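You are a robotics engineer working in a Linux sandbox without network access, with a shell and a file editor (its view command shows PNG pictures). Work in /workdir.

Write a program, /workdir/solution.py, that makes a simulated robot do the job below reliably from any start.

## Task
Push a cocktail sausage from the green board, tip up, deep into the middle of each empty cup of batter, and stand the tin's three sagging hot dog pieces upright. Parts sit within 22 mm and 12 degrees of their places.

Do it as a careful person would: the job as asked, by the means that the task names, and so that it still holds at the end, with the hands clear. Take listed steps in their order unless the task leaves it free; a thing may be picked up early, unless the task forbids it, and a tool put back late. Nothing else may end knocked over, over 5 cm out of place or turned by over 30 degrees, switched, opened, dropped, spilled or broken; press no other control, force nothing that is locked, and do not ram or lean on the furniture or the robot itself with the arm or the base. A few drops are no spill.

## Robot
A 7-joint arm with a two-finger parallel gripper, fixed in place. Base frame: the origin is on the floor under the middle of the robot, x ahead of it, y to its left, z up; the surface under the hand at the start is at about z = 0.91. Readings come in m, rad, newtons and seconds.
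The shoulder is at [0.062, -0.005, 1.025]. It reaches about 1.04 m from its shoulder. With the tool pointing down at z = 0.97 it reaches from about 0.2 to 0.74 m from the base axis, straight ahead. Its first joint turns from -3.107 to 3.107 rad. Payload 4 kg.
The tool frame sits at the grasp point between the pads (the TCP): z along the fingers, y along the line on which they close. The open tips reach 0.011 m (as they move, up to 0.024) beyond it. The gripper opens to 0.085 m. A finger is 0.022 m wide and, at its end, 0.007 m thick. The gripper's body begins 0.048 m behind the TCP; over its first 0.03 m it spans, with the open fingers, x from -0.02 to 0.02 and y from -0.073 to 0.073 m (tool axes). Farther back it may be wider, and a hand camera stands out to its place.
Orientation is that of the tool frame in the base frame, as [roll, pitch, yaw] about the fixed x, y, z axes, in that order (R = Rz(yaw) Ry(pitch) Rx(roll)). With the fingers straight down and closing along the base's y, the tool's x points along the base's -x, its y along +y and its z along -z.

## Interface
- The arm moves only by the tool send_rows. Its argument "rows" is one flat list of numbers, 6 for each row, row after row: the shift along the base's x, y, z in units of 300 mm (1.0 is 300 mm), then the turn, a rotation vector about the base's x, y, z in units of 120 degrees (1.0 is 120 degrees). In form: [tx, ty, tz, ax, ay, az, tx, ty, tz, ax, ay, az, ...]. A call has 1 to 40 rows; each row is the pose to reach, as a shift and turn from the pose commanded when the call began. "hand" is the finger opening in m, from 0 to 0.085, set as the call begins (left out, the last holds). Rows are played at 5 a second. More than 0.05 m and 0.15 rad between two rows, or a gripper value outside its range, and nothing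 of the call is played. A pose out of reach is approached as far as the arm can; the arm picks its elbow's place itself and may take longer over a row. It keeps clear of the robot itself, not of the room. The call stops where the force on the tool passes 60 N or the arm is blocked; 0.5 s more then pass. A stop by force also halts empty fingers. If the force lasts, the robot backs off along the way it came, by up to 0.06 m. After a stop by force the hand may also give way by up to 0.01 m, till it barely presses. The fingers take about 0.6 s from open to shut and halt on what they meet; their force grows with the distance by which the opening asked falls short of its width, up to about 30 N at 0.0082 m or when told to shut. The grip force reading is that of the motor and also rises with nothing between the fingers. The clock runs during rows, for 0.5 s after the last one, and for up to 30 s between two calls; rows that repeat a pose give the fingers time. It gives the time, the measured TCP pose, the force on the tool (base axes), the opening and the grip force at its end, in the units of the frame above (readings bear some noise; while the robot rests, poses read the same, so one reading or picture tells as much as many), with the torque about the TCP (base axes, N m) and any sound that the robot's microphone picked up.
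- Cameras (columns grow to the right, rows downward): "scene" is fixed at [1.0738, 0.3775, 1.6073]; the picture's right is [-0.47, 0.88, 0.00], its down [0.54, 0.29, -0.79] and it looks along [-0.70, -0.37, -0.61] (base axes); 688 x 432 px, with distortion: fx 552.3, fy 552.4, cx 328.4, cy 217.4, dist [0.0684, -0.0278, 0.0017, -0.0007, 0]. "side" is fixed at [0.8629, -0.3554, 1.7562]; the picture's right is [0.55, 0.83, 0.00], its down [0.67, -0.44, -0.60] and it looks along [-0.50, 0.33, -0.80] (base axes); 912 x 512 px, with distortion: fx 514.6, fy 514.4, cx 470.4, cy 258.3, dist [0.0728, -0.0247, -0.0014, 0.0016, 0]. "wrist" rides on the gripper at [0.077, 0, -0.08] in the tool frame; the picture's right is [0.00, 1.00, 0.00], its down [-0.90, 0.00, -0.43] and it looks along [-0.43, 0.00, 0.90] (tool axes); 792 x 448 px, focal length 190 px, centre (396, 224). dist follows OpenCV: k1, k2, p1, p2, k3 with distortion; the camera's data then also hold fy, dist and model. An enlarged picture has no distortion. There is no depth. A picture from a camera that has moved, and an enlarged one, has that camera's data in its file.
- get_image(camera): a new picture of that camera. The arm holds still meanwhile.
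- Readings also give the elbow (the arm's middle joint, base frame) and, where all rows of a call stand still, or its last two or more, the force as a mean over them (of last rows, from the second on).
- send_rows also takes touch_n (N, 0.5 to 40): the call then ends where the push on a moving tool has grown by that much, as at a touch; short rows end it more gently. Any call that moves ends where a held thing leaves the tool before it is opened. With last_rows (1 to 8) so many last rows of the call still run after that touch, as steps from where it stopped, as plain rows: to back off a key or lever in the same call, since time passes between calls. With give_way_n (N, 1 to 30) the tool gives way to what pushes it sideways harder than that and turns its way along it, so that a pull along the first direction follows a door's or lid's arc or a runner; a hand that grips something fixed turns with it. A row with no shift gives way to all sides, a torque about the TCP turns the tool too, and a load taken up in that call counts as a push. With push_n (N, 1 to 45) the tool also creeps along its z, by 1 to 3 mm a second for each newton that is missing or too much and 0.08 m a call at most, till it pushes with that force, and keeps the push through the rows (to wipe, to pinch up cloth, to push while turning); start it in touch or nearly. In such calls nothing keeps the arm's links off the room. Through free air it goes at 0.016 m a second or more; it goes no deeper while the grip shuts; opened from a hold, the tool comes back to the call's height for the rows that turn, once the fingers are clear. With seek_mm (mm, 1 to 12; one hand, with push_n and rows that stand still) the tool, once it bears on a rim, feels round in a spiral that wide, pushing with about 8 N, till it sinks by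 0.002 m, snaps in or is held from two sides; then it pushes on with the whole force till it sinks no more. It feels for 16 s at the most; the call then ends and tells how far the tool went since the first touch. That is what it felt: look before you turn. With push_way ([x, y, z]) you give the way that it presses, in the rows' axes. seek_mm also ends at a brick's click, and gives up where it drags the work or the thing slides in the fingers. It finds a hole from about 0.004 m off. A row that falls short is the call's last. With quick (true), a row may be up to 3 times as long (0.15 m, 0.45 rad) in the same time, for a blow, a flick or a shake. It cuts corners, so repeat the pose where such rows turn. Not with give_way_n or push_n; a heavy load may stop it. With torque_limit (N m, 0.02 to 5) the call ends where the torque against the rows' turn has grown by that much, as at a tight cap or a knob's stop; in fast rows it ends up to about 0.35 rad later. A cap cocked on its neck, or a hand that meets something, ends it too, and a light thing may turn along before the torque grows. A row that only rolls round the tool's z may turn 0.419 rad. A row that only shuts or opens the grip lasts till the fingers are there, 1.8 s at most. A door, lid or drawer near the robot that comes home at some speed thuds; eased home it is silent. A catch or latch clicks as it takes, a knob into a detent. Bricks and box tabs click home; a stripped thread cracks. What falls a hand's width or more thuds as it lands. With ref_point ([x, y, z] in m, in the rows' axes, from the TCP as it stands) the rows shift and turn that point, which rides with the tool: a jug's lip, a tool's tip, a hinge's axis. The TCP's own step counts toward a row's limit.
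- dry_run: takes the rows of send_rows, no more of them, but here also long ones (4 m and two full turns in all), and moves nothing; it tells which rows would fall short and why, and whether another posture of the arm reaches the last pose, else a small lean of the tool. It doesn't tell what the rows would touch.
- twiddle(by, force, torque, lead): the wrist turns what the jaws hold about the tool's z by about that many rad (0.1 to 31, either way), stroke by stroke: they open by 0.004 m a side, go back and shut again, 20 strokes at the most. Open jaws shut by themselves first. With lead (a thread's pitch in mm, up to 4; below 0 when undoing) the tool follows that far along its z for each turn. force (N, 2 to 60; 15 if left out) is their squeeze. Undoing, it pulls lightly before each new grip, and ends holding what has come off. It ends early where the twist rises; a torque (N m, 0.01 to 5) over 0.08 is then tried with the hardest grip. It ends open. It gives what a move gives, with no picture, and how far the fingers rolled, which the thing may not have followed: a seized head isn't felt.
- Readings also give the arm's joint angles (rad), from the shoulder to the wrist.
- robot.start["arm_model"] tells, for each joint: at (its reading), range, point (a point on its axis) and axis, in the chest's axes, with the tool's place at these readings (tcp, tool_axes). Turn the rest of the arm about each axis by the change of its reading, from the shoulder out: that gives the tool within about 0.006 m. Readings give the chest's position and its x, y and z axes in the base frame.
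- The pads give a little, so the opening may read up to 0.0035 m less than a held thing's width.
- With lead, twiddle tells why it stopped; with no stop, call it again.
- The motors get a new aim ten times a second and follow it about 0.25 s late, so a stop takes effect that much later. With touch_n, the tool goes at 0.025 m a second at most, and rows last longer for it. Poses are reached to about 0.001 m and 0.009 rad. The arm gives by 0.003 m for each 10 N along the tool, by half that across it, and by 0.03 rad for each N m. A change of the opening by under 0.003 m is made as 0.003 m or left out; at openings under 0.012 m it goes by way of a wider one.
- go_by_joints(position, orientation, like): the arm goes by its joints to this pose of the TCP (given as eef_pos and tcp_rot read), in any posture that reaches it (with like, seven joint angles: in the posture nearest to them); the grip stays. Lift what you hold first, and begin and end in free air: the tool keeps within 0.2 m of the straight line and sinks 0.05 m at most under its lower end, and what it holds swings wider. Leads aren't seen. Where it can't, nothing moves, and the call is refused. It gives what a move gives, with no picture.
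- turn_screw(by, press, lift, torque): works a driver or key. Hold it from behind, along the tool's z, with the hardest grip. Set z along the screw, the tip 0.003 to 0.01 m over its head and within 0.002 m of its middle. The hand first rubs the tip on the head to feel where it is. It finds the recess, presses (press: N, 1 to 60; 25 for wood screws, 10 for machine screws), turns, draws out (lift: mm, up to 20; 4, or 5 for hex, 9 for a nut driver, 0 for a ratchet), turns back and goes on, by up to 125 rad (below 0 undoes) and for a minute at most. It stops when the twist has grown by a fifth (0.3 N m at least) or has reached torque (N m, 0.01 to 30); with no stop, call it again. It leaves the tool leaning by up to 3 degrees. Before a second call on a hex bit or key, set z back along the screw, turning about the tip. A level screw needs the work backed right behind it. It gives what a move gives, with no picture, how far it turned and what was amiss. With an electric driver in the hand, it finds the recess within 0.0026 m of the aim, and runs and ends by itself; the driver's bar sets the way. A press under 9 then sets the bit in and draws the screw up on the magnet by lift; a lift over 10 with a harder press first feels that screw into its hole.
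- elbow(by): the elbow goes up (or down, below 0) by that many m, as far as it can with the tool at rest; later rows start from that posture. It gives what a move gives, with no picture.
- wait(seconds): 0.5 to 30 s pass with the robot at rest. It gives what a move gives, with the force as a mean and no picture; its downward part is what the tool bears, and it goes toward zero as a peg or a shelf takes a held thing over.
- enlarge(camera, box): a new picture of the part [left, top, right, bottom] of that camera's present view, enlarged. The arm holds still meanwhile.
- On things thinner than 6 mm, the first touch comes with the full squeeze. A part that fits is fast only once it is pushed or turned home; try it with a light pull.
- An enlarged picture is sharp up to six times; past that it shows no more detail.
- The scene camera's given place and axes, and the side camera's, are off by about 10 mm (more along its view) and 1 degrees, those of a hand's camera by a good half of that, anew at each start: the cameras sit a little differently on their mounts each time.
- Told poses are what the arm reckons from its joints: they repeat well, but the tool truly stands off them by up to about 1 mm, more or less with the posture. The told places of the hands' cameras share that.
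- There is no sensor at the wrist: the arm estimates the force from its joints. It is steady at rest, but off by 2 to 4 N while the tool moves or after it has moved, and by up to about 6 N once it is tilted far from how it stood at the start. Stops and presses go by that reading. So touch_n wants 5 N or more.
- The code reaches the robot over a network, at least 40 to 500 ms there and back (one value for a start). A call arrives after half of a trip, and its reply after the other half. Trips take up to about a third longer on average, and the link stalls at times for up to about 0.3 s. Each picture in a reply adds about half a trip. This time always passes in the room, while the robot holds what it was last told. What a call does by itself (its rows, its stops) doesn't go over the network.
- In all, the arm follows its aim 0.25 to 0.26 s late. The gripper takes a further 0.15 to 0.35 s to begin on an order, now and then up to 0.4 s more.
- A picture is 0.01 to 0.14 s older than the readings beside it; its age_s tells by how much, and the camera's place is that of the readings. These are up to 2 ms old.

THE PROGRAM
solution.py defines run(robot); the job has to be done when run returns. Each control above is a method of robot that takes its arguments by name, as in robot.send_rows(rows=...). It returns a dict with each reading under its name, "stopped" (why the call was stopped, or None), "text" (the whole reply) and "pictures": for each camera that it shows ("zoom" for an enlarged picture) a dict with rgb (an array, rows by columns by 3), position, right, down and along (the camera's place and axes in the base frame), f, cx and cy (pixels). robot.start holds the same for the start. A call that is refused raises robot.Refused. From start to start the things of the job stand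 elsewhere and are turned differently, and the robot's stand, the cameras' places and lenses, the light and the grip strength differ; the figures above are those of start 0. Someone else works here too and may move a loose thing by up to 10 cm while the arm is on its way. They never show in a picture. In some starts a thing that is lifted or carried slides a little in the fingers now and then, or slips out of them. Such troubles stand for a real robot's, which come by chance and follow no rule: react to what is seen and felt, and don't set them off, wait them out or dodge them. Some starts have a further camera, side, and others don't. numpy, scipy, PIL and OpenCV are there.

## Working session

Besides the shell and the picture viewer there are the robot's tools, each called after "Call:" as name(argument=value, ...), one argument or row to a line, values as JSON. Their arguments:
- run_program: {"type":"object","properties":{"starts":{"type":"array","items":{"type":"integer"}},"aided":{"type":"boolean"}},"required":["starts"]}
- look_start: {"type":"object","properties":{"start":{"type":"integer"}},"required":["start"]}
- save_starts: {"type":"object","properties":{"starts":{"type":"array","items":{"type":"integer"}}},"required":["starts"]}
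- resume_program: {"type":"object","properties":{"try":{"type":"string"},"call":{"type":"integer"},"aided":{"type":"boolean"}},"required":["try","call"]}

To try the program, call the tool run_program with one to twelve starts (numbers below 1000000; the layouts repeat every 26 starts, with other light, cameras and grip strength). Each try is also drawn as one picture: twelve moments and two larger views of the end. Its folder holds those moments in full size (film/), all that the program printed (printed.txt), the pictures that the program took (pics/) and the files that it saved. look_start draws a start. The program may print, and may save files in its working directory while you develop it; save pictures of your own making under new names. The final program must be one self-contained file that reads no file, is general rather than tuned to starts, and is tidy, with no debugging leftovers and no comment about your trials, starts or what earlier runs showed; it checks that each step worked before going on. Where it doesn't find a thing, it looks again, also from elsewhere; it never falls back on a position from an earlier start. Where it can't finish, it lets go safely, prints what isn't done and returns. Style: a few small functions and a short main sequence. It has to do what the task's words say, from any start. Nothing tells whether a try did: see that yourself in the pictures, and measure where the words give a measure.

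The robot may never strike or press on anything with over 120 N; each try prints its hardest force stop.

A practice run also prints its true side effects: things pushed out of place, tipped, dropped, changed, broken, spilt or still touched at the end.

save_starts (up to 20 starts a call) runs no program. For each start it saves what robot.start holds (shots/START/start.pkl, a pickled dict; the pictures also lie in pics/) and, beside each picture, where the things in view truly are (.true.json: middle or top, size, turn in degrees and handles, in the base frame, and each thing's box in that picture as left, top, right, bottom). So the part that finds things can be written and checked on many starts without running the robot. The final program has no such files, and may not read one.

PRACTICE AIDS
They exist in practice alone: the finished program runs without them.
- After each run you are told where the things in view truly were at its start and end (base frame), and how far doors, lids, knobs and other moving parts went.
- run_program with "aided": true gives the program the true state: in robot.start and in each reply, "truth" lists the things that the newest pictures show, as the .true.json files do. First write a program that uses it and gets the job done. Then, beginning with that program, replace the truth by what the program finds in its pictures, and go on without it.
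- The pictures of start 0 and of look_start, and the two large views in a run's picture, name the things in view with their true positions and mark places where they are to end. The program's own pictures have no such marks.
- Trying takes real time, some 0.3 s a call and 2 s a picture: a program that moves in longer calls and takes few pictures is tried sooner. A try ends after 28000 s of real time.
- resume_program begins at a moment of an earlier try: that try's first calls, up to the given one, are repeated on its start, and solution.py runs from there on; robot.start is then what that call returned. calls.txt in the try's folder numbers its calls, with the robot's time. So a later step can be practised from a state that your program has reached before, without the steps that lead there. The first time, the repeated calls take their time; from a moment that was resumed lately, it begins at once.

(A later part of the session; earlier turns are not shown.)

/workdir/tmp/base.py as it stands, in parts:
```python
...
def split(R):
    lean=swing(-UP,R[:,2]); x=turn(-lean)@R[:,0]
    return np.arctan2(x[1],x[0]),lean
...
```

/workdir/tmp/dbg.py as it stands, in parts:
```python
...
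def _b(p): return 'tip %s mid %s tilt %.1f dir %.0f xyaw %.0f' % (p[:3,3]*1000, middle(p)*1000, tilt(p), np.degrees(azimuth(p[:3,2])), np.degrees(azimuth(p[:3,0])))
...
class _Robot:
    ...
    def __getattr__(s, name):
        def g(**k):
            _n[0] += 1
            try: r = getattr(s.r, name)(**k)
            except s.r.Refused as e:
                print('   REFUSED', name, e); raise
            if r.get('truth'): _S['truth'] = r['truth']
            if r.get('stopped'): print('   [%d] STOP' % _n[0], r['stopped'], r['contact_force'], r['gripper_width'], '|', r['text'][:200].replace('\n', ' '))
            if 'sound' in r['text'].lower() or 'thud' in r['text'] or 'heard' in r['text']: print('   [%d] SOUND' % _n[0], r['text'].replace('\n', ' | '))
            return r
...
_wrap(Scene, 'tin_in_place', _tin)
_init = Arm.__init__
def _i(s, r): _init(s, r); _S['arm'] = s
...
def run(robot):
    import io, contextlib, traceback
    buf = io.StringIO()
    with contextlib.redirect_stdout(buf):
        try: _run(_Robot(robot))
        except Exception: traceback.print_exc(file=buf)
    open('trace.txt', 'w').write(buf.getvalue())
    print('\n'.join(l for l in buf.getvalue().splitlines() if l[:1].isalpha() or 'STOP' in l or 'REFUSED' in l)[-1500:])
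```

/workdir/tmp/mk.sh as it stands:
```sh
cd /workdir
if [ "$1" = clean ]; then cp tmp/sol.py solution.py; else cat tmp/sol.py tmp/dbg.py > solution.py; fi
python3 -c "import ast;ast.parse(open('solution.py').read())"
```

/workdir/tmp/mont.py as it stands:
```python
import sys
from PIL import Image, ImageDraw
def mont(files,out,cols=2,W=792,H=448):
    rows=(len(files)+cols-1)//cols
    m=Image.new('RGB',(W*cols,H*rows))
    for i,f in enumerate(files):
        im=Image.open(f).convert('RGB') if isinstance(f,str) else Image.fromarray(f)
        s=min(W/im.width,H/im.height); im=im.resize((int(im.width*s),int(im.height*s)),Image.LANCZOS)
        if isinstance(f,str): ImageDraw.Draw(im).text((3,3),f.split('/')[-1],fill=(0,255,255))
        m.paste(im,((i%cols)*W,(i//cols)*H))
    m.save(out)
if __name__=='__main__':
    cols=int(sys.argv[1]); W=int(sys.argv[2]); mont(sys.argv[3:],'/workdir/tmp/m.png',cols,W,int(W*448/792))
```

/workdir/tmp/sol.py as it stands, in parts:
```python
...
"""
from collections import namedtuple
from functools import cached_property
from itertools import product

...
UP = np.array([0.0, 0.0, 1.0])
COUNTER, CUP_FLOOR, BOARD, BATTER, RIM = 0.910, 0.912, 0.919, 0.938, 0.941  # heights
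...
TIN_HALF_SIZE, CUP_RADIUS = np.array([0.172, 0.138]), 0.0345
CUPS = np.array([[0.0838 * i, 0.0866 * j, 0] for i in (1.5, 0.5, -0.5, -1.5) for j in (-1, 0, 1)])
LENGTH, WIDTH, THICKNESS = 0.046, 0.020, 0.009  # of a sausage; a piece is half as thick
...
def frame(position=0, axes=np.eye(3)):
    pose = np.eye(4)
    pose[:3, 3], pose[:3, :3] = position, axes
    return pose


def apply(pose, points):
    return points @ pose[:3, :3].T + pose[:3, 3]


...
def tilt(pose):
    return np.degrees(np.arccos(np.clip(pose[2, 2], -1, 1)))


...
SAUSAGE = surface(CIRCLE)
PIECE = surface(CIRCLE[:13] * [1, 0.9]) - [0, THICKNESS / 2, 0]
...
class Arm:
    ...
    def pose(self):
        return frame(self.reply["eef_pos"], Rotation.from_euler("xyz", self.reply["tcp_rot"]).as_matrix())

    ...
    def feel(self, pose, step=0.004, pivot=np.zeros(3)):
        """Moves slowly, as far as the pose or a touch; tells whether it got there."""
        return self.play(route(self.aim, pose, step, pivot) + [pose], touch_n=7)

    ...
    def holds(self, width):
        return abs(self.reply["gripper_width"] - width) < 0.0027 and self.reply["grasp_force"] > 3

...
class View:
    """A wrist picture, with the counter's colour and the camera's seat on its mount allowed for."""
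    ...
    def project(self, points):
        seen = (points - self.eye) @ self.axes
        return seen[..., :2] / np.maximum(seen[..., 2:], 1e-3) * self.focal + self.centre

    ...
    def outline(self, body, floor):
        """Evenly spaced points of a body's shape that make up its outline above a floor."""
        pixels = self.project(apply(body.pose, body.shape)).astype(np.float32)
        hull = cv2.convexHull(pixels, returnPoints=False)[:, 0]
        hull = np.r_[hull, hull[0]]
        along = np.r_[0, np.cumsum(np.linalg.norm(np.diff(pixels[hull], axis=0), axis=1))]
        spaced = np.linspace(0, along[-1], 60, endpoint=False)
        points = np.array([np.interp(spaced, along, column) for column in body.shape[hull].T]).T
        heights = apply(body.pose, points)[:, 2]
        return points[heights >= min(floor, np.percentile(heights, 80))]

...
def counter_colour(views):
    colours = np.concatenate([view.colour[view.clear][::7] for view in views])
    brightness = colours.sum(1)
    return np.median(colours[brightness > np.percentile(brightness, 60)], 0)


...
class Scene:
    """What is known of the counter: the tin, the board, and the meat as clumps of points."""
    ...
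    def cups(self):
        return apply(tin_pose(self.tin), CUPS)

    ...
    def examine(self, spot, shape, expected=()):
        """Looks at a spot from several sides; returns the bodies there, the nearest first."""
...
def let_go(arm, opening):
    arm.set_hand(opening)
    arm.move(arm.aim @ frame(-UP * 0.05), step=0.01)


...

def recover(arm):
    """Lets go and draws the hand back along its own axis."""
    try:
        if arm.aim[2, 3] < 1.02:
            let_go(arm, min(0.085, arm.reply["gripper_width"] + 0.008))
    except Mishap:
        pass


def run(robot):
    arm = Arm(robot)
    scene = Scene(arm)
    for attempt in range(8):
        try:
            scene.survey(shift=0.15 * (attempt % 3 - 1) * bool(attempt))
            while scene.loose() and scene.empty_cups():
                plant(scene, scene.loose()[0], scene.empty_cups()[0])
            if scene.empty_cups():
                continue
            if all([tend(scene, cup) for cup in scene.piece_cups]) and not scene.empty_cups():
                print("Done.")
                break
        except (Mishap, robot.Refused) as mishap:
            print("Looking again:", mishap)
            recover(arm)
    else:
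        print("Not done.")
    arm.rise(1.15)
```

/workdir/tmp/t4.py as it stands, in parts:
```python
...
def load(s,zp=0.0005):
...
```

```bash
cd /workdir; cut -c1-300 runs/010_start0/trace.txt | head -150
```

```text
   search_tin 5.63
47 [30] survey tin [499.3 300.1] 0.1 mount [ 0.7 -0.2  0.2] [ 3.2 -0.3 -2.3] board [ 489.9 -171.5  919. ] 1838 empty [0, 1, 2, 3, 4, 5, 6, 9, 10] cpu 2
    clumps [(343, 335, -260, 938), (240, 332, -56, 937), (77, 360, 376, 948), (91, 383, 400, 950), (10352, 499, 41, 936), (17, 430, 376, 961), (43, 453, 271, 947), (85, 462, 308, 952), (148, 464, 400, 956), (144, 519, -163, 944), (136, 593, -117, 944), (131, 601, -162, 943), (176, 646, 70, 934), (17
67 [39] examine [ 335.1 -259.6  937.6] cpu 0.2 errs [0.38, 0.38]
      tip [ 336.4 -259.1  957.6] mid [ 336.1 -259.3  934.6] tilt 0.6 dir 37 xyaw 31
      truth cocktai [0.337, -0.26, 0.933] tilt 0 yaw 117.0 [0.91, 0.956]
   plan w 20 gcost 0.00 pitch 0 tip in tool [ 0.  -0.   3.5] start 0.01 goal 0.89 q [ 1.8 -0.   1.  -0. ] [ 1.  -0.   1.4  0.7] to tip [625.1 213.7 959. ] mid [625.1 213.7 936. ] tilt 0.0 dir 0 xyaw 60 cpu 0.1
   [42] shows True [-2.4 -0.2  0.2]
   [43] feel True err [-0.1 -0.1 -0.2] F [0.1, -0.4, 0.3] w 0.036 0.1 dq [-0.3  0.  -0.4 -0.   0.1  0.  -0.1]
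   [44] holds True 0.0192 11.1
   [47] holds True 0.0192 11.1
   [48] tin_in_place True [1.3 1.7 2.5 1.  0.8 0.4 1. ]
      truth cocktai [0.626, 0.214, 1.007] tilt 0 yaw -138.0 [0.984, 1.03]
   [50] feel True err [0.3 0.3 0.8] F [-1.0, 0.3, 2.3] w 0.0192 11.5 dq [-0.3  0.1 -0.8 -0.   0.6  0.1 -0.3]
109 [62] examine [625.1 213.7 941. ] cpu 0.2 errs [0.16, 0.16, 0.18]
      tip [625.1 215.4 960.7] mid [625.6 215.2 937.7] tilt 1.3 dir 149 xyaw -6
      truth cocktai [0.626, 0.214, 0.936] tilt 0 yaw -138.0 [0.913, 0.959]
131 [71] examine [332.3 -56.2 937.5] cpu 0.2 errs [0.33, 0.33]
      tip [333.6 -56.3 957.9] mid [333.4 -56.4 934.9] tilt 0.5 dir 27 xyaw 52
      truth cocktai [0.334, -0.057, 0.933] tilt 0 yaw 31.0 [0.91, 0.956]
   plan w 20 gcost 0.06 pitch 10 tip in tool [ 3.5 -0.   3.8] start 0.02 goal 1.02 q [ 2.3  0.   0.8 -0.1] [ 1.  -0.1  1.3  0.9] to tip [625.  300.3 959. ] mid [625.  300.3 936. ] tilt 0.0 dir 0 xyaw 75 cpu 0.1
   [74] shows True [-2.3 -0.2  0.3]
   [75] feel True err [0.3 0.1 0.1] F [1.0, -0.9, 0.5] w 0.036 0.1 dq [-1.5 -0.2 -1.2 -0.  -0.4  0.1  0.6]
   [76] holds True 0.0187 10.8
   [79] holds True 0.0187 11.2
   [80] tin_in_place True [1.5 0.8 0.7 1.9 1. ]
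      truth cocktai [0.625, 0.3, 1.007] tilt 1 yaw 121.0 [0.984, 1.03]
   [82] feel True err [0.  0.4 1. ] F [-0.2, -0.3, 1.7] w 0.0187 11.0 dq [-2.9 -1.6 -2.3 -0.  -0.6  0.2  0.3]
178 [94] examine [625.  300.3 941. ] cpu 0.2 errs [0.22, 0.23, 0.23]
      tip [625.4 300.7 960.5] mid [625.3 301.5 937.5] tilt 2.0 dir -83 xyaw -5
      truth cocktai [0.626, 0.3, 0.936] tilt 0 yaw 121.0 [0.913, 0.959]
193 [103] examine [ 519.3 -162.6  943.6] cpu 0.2 errs [0.87, 0.9]
      tip [ 518.7 -163.8  965.9] mid [ 519.3 -162.3  943. ] tilt 4.1 dir -111 xyaw 3
      truth cocktai [0.519, -0.164, 0.942] tilt 0 yaw -10.0 [0.919, 0.965]
      truth prep bo [0.496, -0.174, 0.914] tilt 0 yaw 0.0 [0.91, 0.919]
   plan w 20 gcost 0.06 pitch 10 tip in tool [-3.5 -0.   3.8] start 0.02 goal 1.37 q [1.3 0.  1.4 0.1] [0.8 0.1 1.4 2.5] to tip [624.8 386.9 959. ] mid [624.8 386.9 936. ] tilt 0.0 dir 0 xyaw 180 cpu 0.1
   [106] shows True [-1.9 -0.2  0.1]
   [107] feel True err [-0.2 -0.3  0.2] F [-0.6, -0.6, -1.2] w 0.036 0.0 dq [ 0.2  0.   0.3  0.  -0.2  0.   0.1]
   [108] holds True 0.0187 10.9
   [111] holds True 0.0187 11.1
   [112] tin_in_place True [1.2 1.  1.2 1.8 1.7 1.5]
      truth cocktai [0.624, 0.387, 1.007] tilt 0 yaw -175.0 [0.984, 1.03]
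   [114] feel True err [-0.1  0.1  0.4] F [-0.3, -0.8, 2.4] w 0.0187 11.2 dq [-0.1  0.  -0.4 -0.   0.3  0.  -0.1]
243 [126] examine [624.8 386.9 941. ] cpu 0.2 errs [0.21, 0.21, 0.22]
      tip [623.5 387.4 960.5] mid [623.7 387.7 937.5] tilt 1.0 dir -118 xyaw -145
      truth cocktai [0.624, 0.387, 0.936] tilt 0 yaw -175.0 [0.913, 0.959]
257 [135] examine [ 593.3 -117.5  943.5] cpu 0.2 errs [0.71, 0.71, 0.86, 0.86]
      tip [ 591.9 -118.5  965.9] mid [ 591.8 -117.8  942.9] tilt 1.8 dir -78 xyaw 6
      tip [ 599.8 -162.4  965.7] mid [ 600.4 -161.3  942.7] tilt 3.0 dir -115 xyaw -11
      truth cocktai [0.592, -0.119, 0.942] tilt 0 yaw 134.0 [0.919, 0.965]
      truth cocktai [0.6, -0.163, 0.942] tilt 0 yaw 108.0 [0.919, 0.965]
   plan w 20 gcost 0.00 pitch 0 tip in tool [ 0.  -0.   3.5] start 0.06 goal 0.73 q [ 1.2 -0.   1.3 -0.8] [ 1.3 -0.   1.2 -0.4] to tip [541.3 213.6 959. ] mid [541.3 213.6 936. ] tilt 0.0 dir 0 xyaw 0 cpu 0.2
   [138] shows True [-2.3 -0.4  0.5]
   [139] feel True err [ 0.1 -0.  -0.2] F [-0.1, -0.1, 0.1] w 0.036 0.1 dq [ 0. -0.  0.  0. -0. -0.  0.]
   [140] holds True 0.0192 11.2
   [142] holds True 0.0192 11.4
   [143] tin_in_place True [1.2 1.2 1.8 0.8]
      truth cocktai [0.542, 0.213, 1.008] tilt 0 yaw -166.0 [0.985, 1.031]
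   [145] feel True err [ 0.2 -0.   0. ] F [1.1, -1.1, 1.1] w 0.0192 11.8 dq [-0.1  0.  -0.3 -0.   0.2  0.  -0.1]
298 [157] examine [541.3 213.6 941. ] cpu 0.2 errs [0.21, 0.21, 0.21]
      tip [540.8 213.3 960.7] mid [541.4 213.5 937.7] tilt 1.6 dir -162 xyaw -136
      truth cocktai [0.542, 0.213, 0.936] tilt 0 yaw -166.0 [0.913, 0.959]
312 [166] examine [ 600.9 -162.   943.4] cpu 0.2 errs [0.83, 0.85]
      tip [ 600.7 -162.1  965.6] mid [ 599.3 -161.8  942.7] tilt 3.6 dir -12 xyaw 6
      truth cocktai [0.6, -0.163, 0.942] tilt 0 yaw 108.0 [0.919, 0.965]
   plan w 20 gcost 0.00 pitch 0 tip in tool [ 0.  -0.   3.5] start 0.00 goal 0.76 q [ 1.2 -0.   1.3  0. ] [ 1.2 -0.   1.3 -0.6] to tip [541.2 300.2 959. ] mid [541.2 300.2 936. ] tilt 0.0 dir 0 xyaw 0 cpu 0.1
   [169] shows True [-2.4 -0.2  0.1]
   [170] feel True err [-0.2 -0.1 -0.1] F [-0.4, -0.1, 0.6] w 0.036 0.0 dq [-0.  0. -0. -0.  0.  0. -0.]
   [171] holds True 0.0187 11.1
   [173] holds True 0.0187 11.5
   [174] tin_in_place True [1.  1.7 1.3]
      truth cocktai [0.542, 0.3, 1.008] tilt 0 yaw 123.0 [0.985, 1.031]
   [176] feel True err [ 0.  -0.2  0.1] F [0.2, 0.4, 1.0] w 0.0187 10.8 dq [-0.1  0.  -0.2 -0.   0.1  0.  -0.1]
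353 [188] examine [541.2 300.2 941. ] cpu 0.2 errs [0.2, 0.2, 0.2]
      tip [541.  299.3 960.6] mid [541.  300.2 937.7] tilt 2.1 dir -90 xyaw 1
      truth cocktai [0.542, 0.299, 0.936] tilt 0 yaw 123.0 [0.913, 0.959]
367 [197] examine [ 709.2 -188.2  935.1] cpu 0.2 errs [0.47, 0.47]
      tip [ 708.6 -188.4  957.5] mid [ 708.2 -188.6  934.5] tilt 1.0 dir 26 xyaw -1
      truth cocktai [0.709, -0.19, 0.933] tilt 0 yaw 136.0 [0.91, 0.956]
   plan w 20 gcost 0.06 pitch 10 tip in tool [ 3.5 -0.   3.8] start 0.02 goal 1.04 q [ 0.9 -0.   1.2  0. ] [ 1.   0.2  1.3 -1.3] to tip [541.  386.8 959. ] mid [541.  386.8 936. ] tilt 0.0 dir 0 xyaw -30 cpu 0.1
   [200] shows True [-2.3 -0.2  0.2]
   [201] feel True err [ 0.  -0.  -0.5] F [-0.5, -0.7, 0.2] w 0.036 0.0 dq [ 0. -0.  0.  0. -0. -0.  0.]
   [202] holds True 0.0187 11.1
   [205] holds True 0.0187 10.7
   [206] tin_in_place True [0.9 1.6 1.9 1.4 2.2 0.9]
      truth cocktai [0.542, 0.387, 1.007] tilt 1 yaw 121.0 [0.984, 1.03]
   [208] feel True err [0.  0.4 1.3] F [0.9, -0.4, 3.4] w 0.0187 11.3 dq [ 0.  -0.   0.1  0.  -0.  -0.   0. ]
410 [220] examine [541.  386.8 941. ] cpu 0.2 errs [0.18, 0.19, 0.19]
      tip [540.6 386.  960.6] mid [541.  386.9 937.6] tilt 2.5 dir -110 xyaw -132
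      truth cocktai [0.541, 0.386, 0.936] tilt 1 yaw 121.0 [0.913, 0.959]
423 [229] examine [646.4  70.2 934.5] cpu 0.2 errs [0.49, 0.49, 0.62, 0.62]
      tip [646.4  69.4 957.4] mid [646.1  69.1 934.4] tilt 1.0 dir 43 xyaw -3
      tip [687.1 108.3 957.4] mid [687.4 108.2 934.4] tilt 0.7 dir 155 xyaw 9
      truth cocktai [0.688, 0.108, 0.933] tilt 0 yaw -56.0 [0.91, 0.956]
      truth cocktai [0.647, 0.069, 0.933] tilt 0 yaw 88.0 [0.91, 0.956]
   plan w 20 gcost 0.00 pitch 0 tip in tool [ 0.  -0.   3.5] start 0.01 goal 0.80 q [ 1.  -0.   1.4  0.1] [ 1.6 -0.   1.1 -0.5] to tip [457.5 213.5 959. ] mid [457.5 213.5 936. ] tilt 0.0 dir 0 xyaw 0 cpu 0.2
   [232] shows True [-2.3 -0.2  0.1]
   [233] feel True err [-0.2  0.2 -0. ] F [-0.5, -0.6, 1.0] w 0.036 0.0 dq [-0.   0.  -0.1 -0.   0.  -0.  -0. ]
   [234] holds True 0.0187 11.2
   [236] holds True 0.0187 11.3
   [237] tin_in_place True [0.9 0.9 1.8 1.2]
      truth cocktai [0.458, 0.213, 1.007] tilt 0 yaw 74.0 [0.984, 1.03]
   [239] feel True err [0.4 0.1 0.5] F [-0.6, 0.4, 2.4] w 0.0187 11.2 dq [-0.1  0.  -0.1 -0.   0.   0.  -0. ]
464 [251] examine [457.5 213.5 941. ] cpu 0.3 errs [0.21, 0.21, 0.22, 1.03, 1.06]
      tip [457.5 213.1 960.5] mid [458.1 213.4 937.5] tilt 1.5 dir -157 xyaw 0
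      truth cocktai [0.458, 0.213, 0.936] tilt 0 yaw 73.0 [0.913, 0.959]
      truth hot dog [0.454, 0.273, 0.942] tilt 44 yaw 174.0 [0.92, 0.963]
478 [260] examine [660.  -74.  934.3] cpu 0.2 errs [0.44, 0.45]
      tip [660.3 -74.3 957.5] mid [660.  -74.3 934.5] tilt 0.8 dir 10 xyaw 1
      truth cocktai [0.66, -0.075, 0.933] tilt 0 yaw -116.0 [0.91, 0.956]
   plan w 20 gcost 0.00 pitch 0 tip in tool [ 0.  -0.   3.5] start 0.00 goal 0.73 q [ 1.  -0.   1.4  0.1] [ 1.8 -0.   1.  -0.6] to tip [373.7 213.3 959. ] mid [373.7 213.3 936. ] tilt 0.0 dir 0 xyaw 0 cpu 0.1
   [263] shows True [-2.3 -0.1  0.2]
   [264] feel True err [-0.3  0.5 -0.4] F [-1.2, -0.3, -0.5] w 0.036 0.1 dq [-0.  0. -0. -0.  0.  0. -0.]
   [265] holds True 0.0192 10.7
   [267] holds True 0.0192 10.8
   [268] tin_in_place True [0.5 0.8 0.4 1.8]
      truth cocktai [0.374, 0.213, 1.007] tilt 1 yaw -116.0 [0.984, 1.031]
   [270] feel True err [-0.2 -0.1  0.4] F [-0.6, 0.1, 0.5] w 0.0192 11.1 dq [-0.2  0.  -0.2 -0.   0.1  0.  -0.1]
522 [282] examine [373.7 213.3 941. ] cpu 0.2 errs [0.23, 0.23, 0.23]
      tip [373.8 212.7 960.5] mid [374.6 213.4 937.5] tilt 2.7 dir -137 xyaw -82
      truth cocktai [0.375, 0.213, 0.936] tilt 1 yaw -116.0 [0.913, 0.959]
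536 [291] examine [687.6 109.8 933.9] cpu 0.2 errs [0.42, 0.42]
      tip [687.5 108.4 957.6] mid [687.3 108.1 934.6] tilt 1.0 dir 49 xyaw 32
      truth cocktai [0.688, 0.108, 0.933] tilt 0 yaw -56.0 [0.91, 0.956]
   plan w 20 gcost 0.00 pitch 0 tip in tool [ 0.  -0.   3.5] start 0.01 goal 0.73 q [ 0.8 -0.   1.5  0.1] [ 1.7 -0.   1.1 -0.8] to tip [373.6 299.9 959. ] mid [373.6 299.9 936. ] tilt 0.0 dir 0 xyaw 0 cpu 0.1
   [294] shows True [-2.1  0.   0.5]
   [295] feel True err [-0.5  0.2 -0.6] F [-0.7, 0.9, 0.1] w 0.036 0.1 dq [-0.  0. -0. -0.  0. -0. -0.]
   [296] holds True 0.0187 11.0
   [298] holds True 0.0187 11.4
   [299] tin_in_place True [1.1 0.7 1.1]
      truth cocktai [0.374, 0.299, 1.008] tilt 0 yaw -71.0 [0.985, 1.031]
   [301] feel True err [ 0.1 -0.1  0.4] F [-0.3, 0.1, -0.3] w 0.0187 11.1 dq [-0.   0.  -0.1 -0.   0.   0.  -0. ]
578 [313] examine [373.6 299.9 941. ] cpu 0.2 errs [0.22, 0.23, 0.24]
      tip [374.1 299.2 960.6] mid [374.5 299.7 937.6] tilt 1.6 dir -131 xyaw -0
      truth cocktai [0.375, 0.299, 0.936] tilt 0 yaw -71.0 [0.913, 0.959]
604 [328] examine [457.4 300.1 941. ] cpu 0.9 errs [0.33, 0.33, 0.71, 0.76, 0.83, 0.87, 0.92, 1.08]
      tip [461.2 307.1 973.2] mid [462.7 309.1 950.4] tilt 6.2 dir -128 xyaw 9
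      tip [449.5 255.6 961.2] mid [453.1 271.1 944.6] tilt 43.8 dir -103 xyaw 172
      truth hot dog [0.454, 0.273, 0.942] tilt 44 yaw 174.0 [0.92, 0.963]
   plan w 20 gcost 1.23 pitch 30 tip in tool [ 0.  -0.  11.4] start 1.10 goal 1.43 q [ 1.8 -0.2  0.9  1.1] [1.  0.3 1.8 0.6] to tip [454.4 283.8 968.7] mid [454.4 283.8 945.7] tilt 0.0 dir 91 xyaw 174 cpu 0.5
   [331] shows True [0.5 1.3 1.5]
   [332] feel True err [-0.3 -0.1 -0.1] F [-0.9, -0.3, -0.7] w 0.0293 0.1 dq [-0.2  0.  -0.3 -0.   0.1 -0.  -0.1]
   [333] holds True 0.0185 8.7
   [334] feel True err [-0.4 -0.3  0.7] F [1.4, -0.2, 0.4] w 0.0185 8.2 dq [-0.1  0.  -0.1 -0.   0.1  0.  -0. ]
   [335] feel True err [0.1 0.7 3.8] F [-0.1, 0.2, 5.7] w 0.0185 8.3 dq [-0.1  0.  -0.1 -0.   0.1  0.  -0. ]
653 [354] examine [457.4 300.1 941. ] cpu 1.0 errs [0.36, 0.36, 0.38, 0.38, 0.38, 0.38, 0.71, 0.71]
      tip [461.2 307.  973.2] mid [462.7 309.1 950.3] tilt 6.5 dir -125 xyaw 8
      tip [455.5 283.  963. ] mid [455.5 283.4 940. ] tilt 1.1 dir -101 xyaw 178
      truth hot dog [0.456, 0.284, 0.938] tilt 2 yaw 176.0 [0.913, 0.962]
678 [369] examine [457.2 386.7 941. ] cpu 0.9 errs [0.3, 0.34, 0.6, 0.62, 0.64, 0.83, 0.85, 0.97]
```

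```bash
cd /workdir && cut -c1-300 runs/010_start0/trace.txt | sed -n 150,200p; python3 - <<'EOF'
import collections
L=[l.split() for l in open('/workdir/runs/010_start0/calls.txt')]
T=collections.Counter(); N=collections.Counter(); t0=0
for l in L:
    t=float(l[1]); T[l[3]]+=t-t0; N[l[3]]+=1; t0=t
print(T,N)
EOF
ls -la --time-style=full-iso runs/010_start0 runs/010_start0/pics | awk '{print $7,$9}' | sed -n '1,14p;100,104p'; ls -la --time-style=full-iso runs/009_start0 | awk '{print $7,$9}'
```

```text
678 [369] examine [457.2 386.7 941. ] cpu 0.9 errs [0.3, 0.34, 0.6, 0.62, 0.64, 0.83, 0.85, 0.97]
      tip [462.6 405.  977.1] mid [465.9 402.4 954.5] tilt 10.4 dir 141 xyaw -14
      tip [426.9 375.8 968.3] mid [437.9 376.9 948.2] tilt 28.9 dir -174 xyaw 141
      truth hot dog [0.441, 0.377, 0.944] tilt 29 yaw 142.0 [0.914, 0.973]
   plan w 9 gcost 0.50 pitch 15 tip in tool [-7.6  0.  10. ] start 0.62 goal 0.75 q [ 1.7  0.1  0.7 -1.5] [ 1.2 -0.2  1.4 -1.2] to tip [448.5 374.9 969. ] mid [448.5 374.9 946. ] tilt 0.0 dir -41 xyaw 145 cpu 0.8
   [372] shows True [-1.1 -0.2  0. ]
   [373] feel True err [ 0.1 -0.4 -0.2] F [-0.7, 0.9, 0.7] w 0.0185 0.0 dq [ 0.1 -0.   0.2  0.  -0.1 -0.   0.1]
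   [374] holds True 0.0089 14.0
   [375] feel True err [ 0.  -0.5  0.3] F [0.0, 1.2, -0.9] w 0.0089 13.5 dq [ 0.  -0.   0.1  0.  -0.   0.   0. ]
   [376] STOP stopped in row 5: the force on the tool changed by as much as was asked; the commanded pose now lies on the row's line, as far along as the tool got [-1.0, 0.6, -0.6] 0.0089 | time: 695.4 eef_pos: [0.4573, 0.3698, 0.9759] tcp_rot: [-3.138, 0.263, -0.608] contact_force: [-1.0, 0.6, -0.6
   [376] feel False err [0.6 0.5 8.2] F [-1.0, 0.6, -0.6] w 0.0089 13.7 dq [ 0.  -0.   0.1  0.  -0.   0.   0. ]
728 [395] examine [457.2 386.7 941. ] cpu 1.0 errs [0.26, 0.26, 0.26, 0.26, 0.31, 0.31, 0.31, 0.41]
      tip [447.5 374.9 969.8] mid [447.8 375.6 946.8] tilt 1.7 dir -115 xyaw 147
      tip [462.5 405.  977. ] mid [465.7 402.4 954.4] tilt 10.4 dir 140 xyaw -15
      truth hot dog [0.449, 0.376, 0.941] tilt 2 yaw 148.0 [0.913, 0.969]
752 [410] examine [373.4 386.5 941. ] cpu 0.9 errs [0.21, 0.21, 0.27, 0.28, 0.29, 0.58, 0.59, 0.72]
      tip [351.7 371.2 959.7] mid [364.4 375.5 941. ] tilt 35.8 dir -161 xyaw -153
      tip [382.2 402.  968.5] mid [382.9 400.1 945.6] tilt 5.2 dir 108 xyaw -1
      truth hot dog [0.365, 0.376, 0.94] tilt 36 yaw -152.0 [0.915, 0.965]
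      truth hot dog [0.383, 0.399, 0.941] tilt 5 yaw 0.0 [0.913, 0.968]
   plan w 9 gcost 0.50 pitch 15 tip in tool [ 0.4 -0.  10. ] start 2.13 goal 1.18 q [ 1.8  0.4  0.8 -0.9] [ 1.2 -0.1  1.5 -0.4] to tip [369.1 374.3 962.1] mid [369.1 374.3 939.1] tilt 0.0 dir -136 xyaw -155 cpu 0.2
   [413] shows True [-0.9  0.3  0.6]
   [414] feel True err [ 0.  -0.  -0.3] F [-1.0, -0.1, 0.3] w 0.0187 0.0 dq [-0.  0. -0. -0.  0.  0. -0.]
   [415] holds True 0.0084 22.4
   [416] feel True err [ 0.3 -0.1  0.4] F [-0.7, 1.0, 0.2] w 0.0084 22.8 dq [-0.1  0.  -0.1 -0.   0.1 -0.  -0.1]
   [417] feel True err [ 0.3 -0.2  0.7] F [-0.6, 0.8, 0.9] w 0.0084 23.2 dq [-0.1  0.  -0.1 -0.   0.1 -0.  -0.1]
799 [436] examine [373.4 386.5 941. ] cpu 0.9 errs [0.18, 0.18, 0.18, 0.18, 0.19, 0.23, 0.23, 0.23]
      tip [369.2 373.9 960.9] mid [369.4 375.1 938. ] tilt 3.1 dir -102 xyaw -150
      tip [382.3 402.  968.5] mid [382.8 400.2 945.6] tilt 4.7 dir 107 xyaw -1
      truth hot dog [0.37, 0.376, 0.937] tilt 4 yaw -150.0 [0.913, 0.961]
Done.
Counter({'send_rows': 439.7999999999996, 'go_by_joints': 342.20000000000016, 'enlarge': 16.500000000000224, 'get_image': 2.3999999999999737}) Counter({'send_rows': 228, 'enlarge': 100, 'go_by_joints': 94, 'get_image': 15})
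 
 
10:42:53.074183980 .
10:20:16.258134389 ..
00:00:00.000000000 calls.txt
10:42:52.914183974 film
00:00:00.000000000 film.png
10:42:00.972527944 pics
10:42:04.346124823 printed.txt
10:20:16.262893021 solution.py
10:42:04.346124823 trace.txt
 
 
 
00:00:00.000000000 174_wrist.png
00:00:00.000000000 183_zoom.json
00:00:00.000000000 183_zoom.png
00:00:00.000000000 186_zoom.json
00:00:00.000000000 186_zoom.png
 
10:19:06.210131829 .
10:20:16.258134389 ..
00:00:00.000000000 calls.txt
10:19:06.190131829 film
00:00:00.000000000 film.png
10:18:43.896695196 pics
10:18:43.941666423 printed.txt
10:10:39.048306795 solution.py
10:18:43.941666423 trace.txt
```

View /workdir/runs/010_start0/film.png

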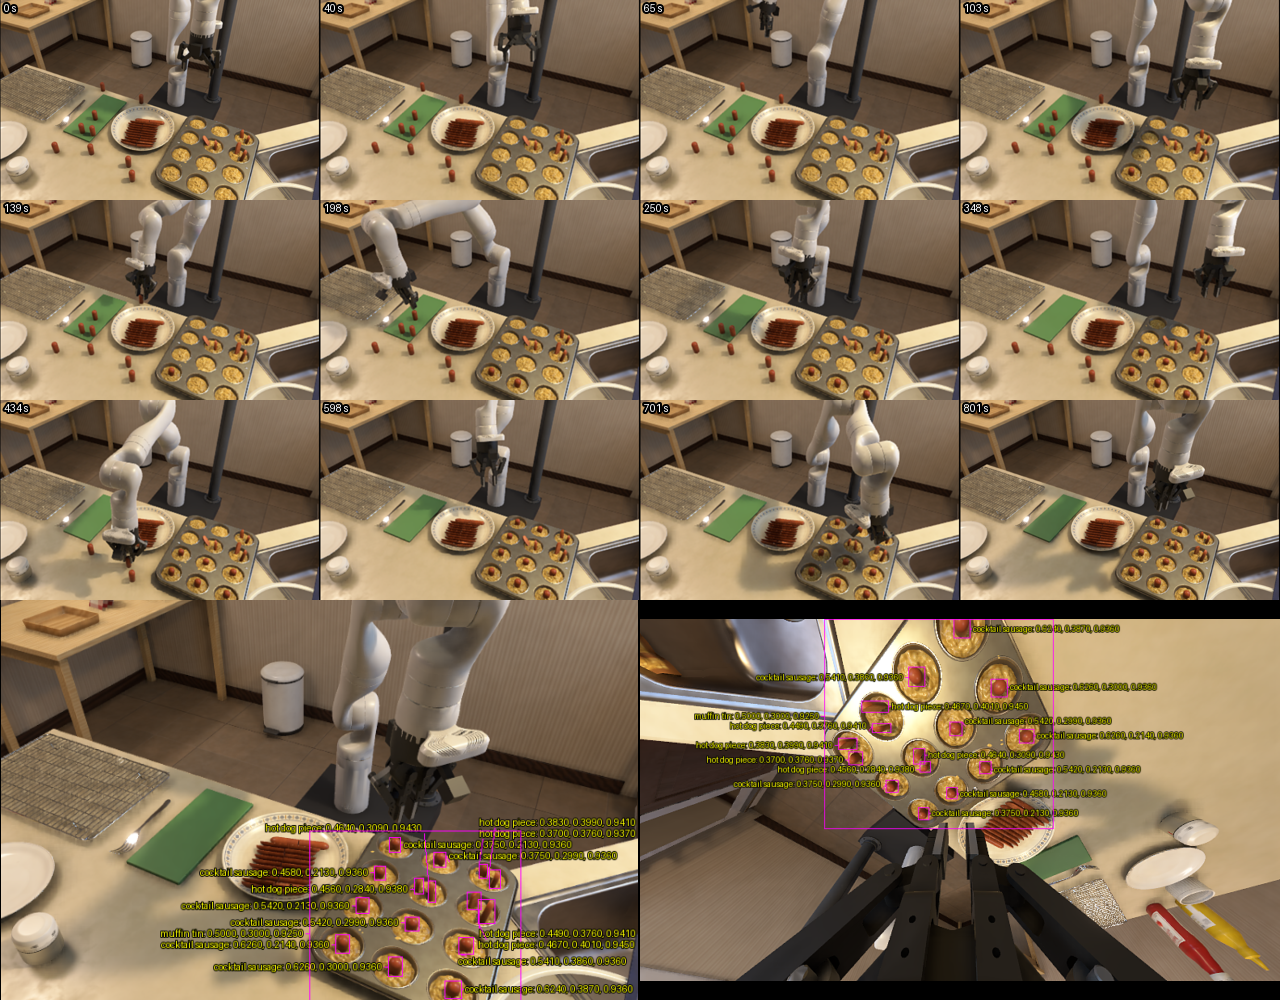

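```bash
cd /workdir
cat > tmp/rep.py <<'EOF'
"""Replay helpers: pictures of a run by call number."""
import sys,json,glob,re; sys.path.insert(0,'/workdir/tmp')
import numpy as np
from PIL import Image
from sol import *
import sol
from mont import mont
np.set_printoptions(precision=2,suppress=True,linewidth=190)
class Run:
    def __init__(s,d):
        s.d=d if '/' in d else glob.glob(f'/workdir/runs/{d}*')[0]
        calls=[l.split() for l in open(s.d+'/calls.txt')]
        s.files=[f for f in sorted(glob.glob(s.d+'/pics/*.png'),key=lambda f:int(f.split('/')[-1].split('_')[0])) if not f.split('/')[-1].startswith('000')]
        s.calls=[int(c[0]) for c in calls if c[3] in('enlarge','get_image')]
        s.kind=[c[3] for c in calls if c[3] in('enlarge','get_image')]
        assert len(s.calls)==len(s.files),(len(s.calls),len(s.files))
        s.white=counter_colour([View(s.pic(i),0,np.zeros(6)) for i in range(6)]); s.mount=np.zeros(6)
    def pic(s,i):
        f=s.files[i]; c=json.load(open(f[:-4]+'.json')); c={k:(np.array(v) if isinstance(v,list) else v) for k,v in c.items()}
        c['rgb']=np.array(Image.open(f).convert('RGB')); return c
    def view(s,i): return View(s.pic(i),s.white,s.mount)
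    def upto(s,call,n):
        i=max(k for k,c in enumerate(s.calls) if c<=call); return list(range(i-n+1,i+1))
    def survey(s,first=0):
        r=s
        class A:
            i=first
            def fly(a,p): pass
            def picture(a,*x): a.i+=1; return r.pic(a.i-1)
            look=picture
        sc=Scene(A()); sc.survey(); s.mount=sc.mount; s.scene=sc; return sc
def draw(v,bodies,floor=0):
    im=v.picture['rgb'].copy()
    for b in bodies:
        for p in v.project(apply(b.pose,v.outline(b,floor))): cv2.circle(im,(int(p[0]*16),int(p[1]*16)),18,(0,255,255),-1,cv2.LINE_AA,4)
    return im
def heat(x,lo=-0.6,hi=0.8): return cv2.applyColorMap((np.clip((x-lo)/(hi-lo),0,1)*255).astype(np.uint8),cv2.COLORMAP_TURBO)[...,::-1].copy()
EOF
cat runs/010_start0/pics/183_zoom.json; cat > tmp/t8.py <<'EOF'
from rep import *
r=Run('010'); sc=r.survey(); ims=[]
for call in (103,135):
    V=[r.view(i) for i in r.upto(call,3)]
    ims+=[v.picture['rgb'][:,170:620] for v in V]
    for v in V:
        h=heat(v.redness); h[abs(v.edge_distance)<.7]=0; ims.append(h[:,170:620])
mont(ims,'m.png',6,320,320)
EOF
cd tmp && python3 t8.py
```

```text
{"position": [0.6329, 0.2544, 1.1997], "right": [0.4049, -0.9144, 0.0022], "down": [-0.7814, -0.3447, 0.5201], "along": [-0.4748, -0.2123, -0.8541], "f": 1395.4, "cx": 410.7, "cy": 499.4, "age_s": 0.023}
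```

View /workdir/tmp/m.png

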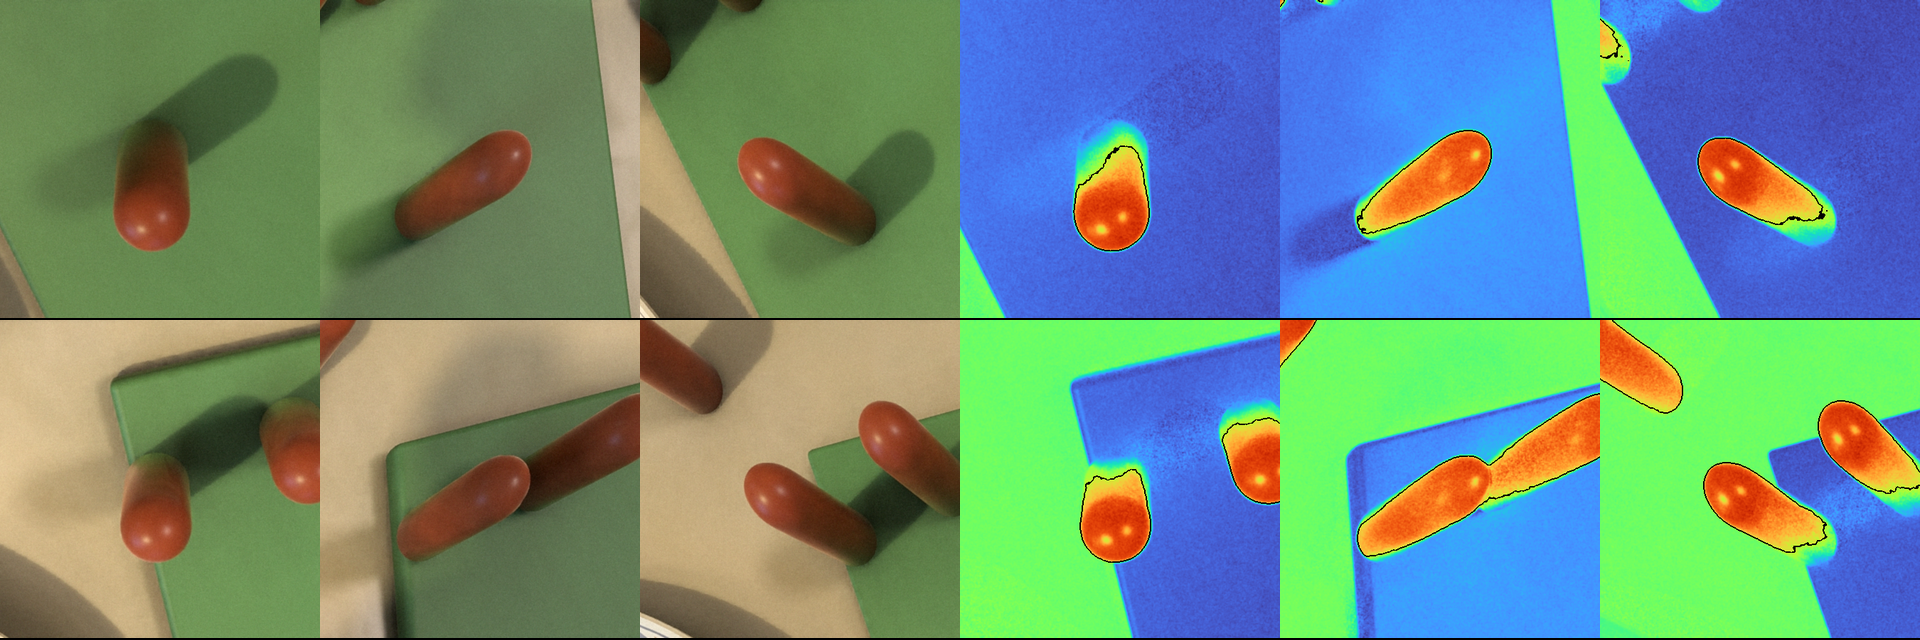

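```bash
cd /workdir && python3 - <<'EOF'
s=open('tmp/sol.py').read()
s=s.replace("[[0.0838 * i, 0.0866 * j, 0] for i","[[0.0838 * i, 0.0866 * j, -0.0015] for i")
s=s.replace("""        \"\"\"Evenly spaced points of a body's shape that make up its outline above a floor.\"\"\"""","""        \"\"\"Evenly spaced points of a body's outline, without its foot, which mirrors what it stands on.\"\"\"""")
s=s.replace("return points[heights >= min(floor, np.percentile(heights, 80))]","return points[heights >= np.clip(floor, heights.max() - 0.028, np.percentile(heights, 80))]")
a=s.index("def recover(arm):"); b=s.index("def run(robot):")
s=s[:a]+'''def recover(scene):
    """Frees the hand after a mishap; a sausage that it carries is first set down on the board."""
    arm = scene.arm
    with suppress(Mishap, arm.robot.Refused):
        if arm.holds(WIDTH) and arm.aim[2, 3] > 1:
            arm.fly(frame([*scene.board.mean(0)[:2], 1.09], arm.aim[:3, :3]))
            arm.feel(frame(-UP * 0.15) @ arm.aim)
        if arm.aim[2, 3] < 1.02:
            let_go(arm, min(0.085, arm.reply["gripper_width"] + 0.008))


'''+s[b:]
s=s.replace("            recover(arm)","            recover(scene)").replace("from collections import namedtuple\n","from collections import namedtuple\nfrom contextlib import suppress\n")
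s=s.replace("for attempt in range(8):","for attempt in range(4):")
open('tmp/sol.py','w').write(s)
s=open('tmp/dbg.py').read()
s=s.replace("r['stopped'], r['contact_force'], r['gripper_width'], '|', r['text'][:200].replace('\\n', ' '))","r['stopped'][:110], r['contact_force'], r['gripper_width'], r['eef_pos'])")
s=s.replace("_init = Arm.__init__","""_lower = lower
def lower(arm, grip, goal):
    print('   before lower, held at', _b(arm.pose @ np.linalg.inv(grip.pose))); _lower(arm, grip, goal)
_init = Arm.__init__""")
s=s.replace("    open('trace.txt', 'w')","""        _r = robot.get_image(camera='wrist')
        for t in _r.get('truth') or []: print('      final', t['name'][:7], t['centre'], 'tilt', t.get('tilt'), t.get('yaw'), t.get('foot_top_z'))
    open('trace.txt', 'w')""")
s=s.replace("if l[:1].isalpha() or 'STOP' in l or 'REFUSED' in l)[-1500:]","if l[:1].isalpha() or 'REFUSED' in l)[-600:]")
open('tmp/dbg.py','w').write(s)
EOF
sh tmp/mk.sh; cat > tmp/t9.py <<'EOF'
from rep import *
r=Run('010'); sc=r.survey()
class A:
    def look(a,*x): return r.pic(a.q.pop(0))
sc.arm=A()
d=sol.distinct
sol.distinct=lambda f:(print('   errs',sorted(round(float(x[0]),2) for x in f)[:6]),d(f))[1]
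for line in open(r.d+'/trace.txt'):
    m=re.match(r'\d+ \[(\d+)\] examine \[(.*?)\]',line)
    if m:
        call=int(m[1]); spot=np.array(m[2].split(),float)/1000; piece=call>320
        sc.arm.q=r.upto(call,5 if piece else 3); print(call)
        for b in sc.examine(spot,PIECE if piece else SAUSAGE): print('      ',b.pose[:3,3]*1000,'%.1f'%tilt(b.pose))
EOF
cd tmp; python3 t9.py | head -90
```

```text
39
   errs [0.25, 0.25]
       [ 336.57 -259.31  956.35] 0.6
62
   errs [0.17, 0.17]
       [625.43 215.66 959.24] 1.2
71
   errs [0.29, 0.29]
       [334.02 -56.18 956.52] 0.7
94
   errs [0.22, 0.23]
       [625.63 301.08 959.02] 1.9
103
   errs [0.33, 0.33]
       [ 518.88 -163.59  964.77] 3.5
126
   errs [0.21, 0.21]
       [623.64 387.74 958.89] 1.9
135
   errs [0.27, 0.27, 0.3, 0.31]
       [ 592.17 -118.2   964.79] 1.0
       [ 600.37 -161.92  964.35] 0.8
157
   errs [0.21, 0.22]
       [541.07 213.52 959.25] 1.5
166
   errs [0.23, 0.24]
       [ 599.96 -162.05  964.56] 2.3
188
   errs [0.2, 0.21]
       [541.25 299.73 959.16] 1.8
197
   errs [0.17, 0.17]
       [ 708.84 -188.44  956.2 ] 0.1
220
   errs [0.19, 0.19]
       [540.83 386.35 959.06] 2.5
229
   errs [0.18, 0.19, 0.5, 0.5]
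       [646.61  69.63 956.09] 0.5
       [687.36 108.44 955.65] 1.4
251
   errs [0.21, 0.21, 1.0, 1.06]
       [457.75 213.38 959.04] 1.4
260
   errs [0.14, 0.14]
       [660.57 -74.11 956.09] 0.2
282
   errs [0.23, 0.28]
       [374.12 213.08 959.1 ] 2.2
291
   errs [0.17, 0.18]
       [687.83 108.54 956.04] 0.2
313
   errs [0.22, 0.24]
       [374.36 299.58 959.14] 1.1
328
   errs [0.33, 0.33, 0.79, 0.85, 0.89, 0.95]
       [461.37 307.45 971.92] 6.2
       [448.52 255.8  961.21] 41.9
354
   errs [0.37, 0.38, 0.39, 0.39, 0.73, 0.76]
       [461.41 307.25 971.95] 6.7
       [455.62 283.25 961.87] 1.1
369
   errs [0.3, 0.63, 0.66, 0.66, 0.81, 0.87]
       [462.66 405.42 975.78] 11.1
       [427.46 376.22 966.7 ] 28.4
395
   errs [0.27, 0.27, 0.3, 0.3, 0.48, 0.61]
       [447.78 375.35 968.6 ] 1.3
       [462.45 405.43 975.75] 11.1
410
   errs [0.19, 0.19, 0.25, 0.26, 0.41, 0.58]
       [351.8  371.49 958.44] 35.8
       [382.31 402.33 967.26] 5.0
436
   errs [0.17, 0.18, 0.18, 0.19, 0.2, 0.2]
       [369.23 374.18 959.8 ] 3.0
       [382.38 402.29 967.24] 4.7
```

```bash
cd /workdir/tmp && cat > t10.py <<'EOF'
from rep import *
r=Run('010'); sc=r.survey()
class A:
    def look(a,*x): return r.pic(a.q.pop(0))
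sc.arm=A(); ims=[]
for call,cup in ((328,7),(369,8)):
    q=r.upto(call,5); sc.arm.q=list(q); bs=sc.examine(sc.cups[cup],PIECE); V=[r.view(i) for i in q]
    ims+=[draw(v,bs,BATTER)[:,170:620] for v in V]
    for v in V:
        h=heat(v.redness); h[abs(v.edge_distance)<.7]=0; h[~v.clear]//=2; ims.append(h[:,170:620])
mont(ims,'m.png',5,380,380)
EOF
python3 t10.py
```

```text
(no output)
```

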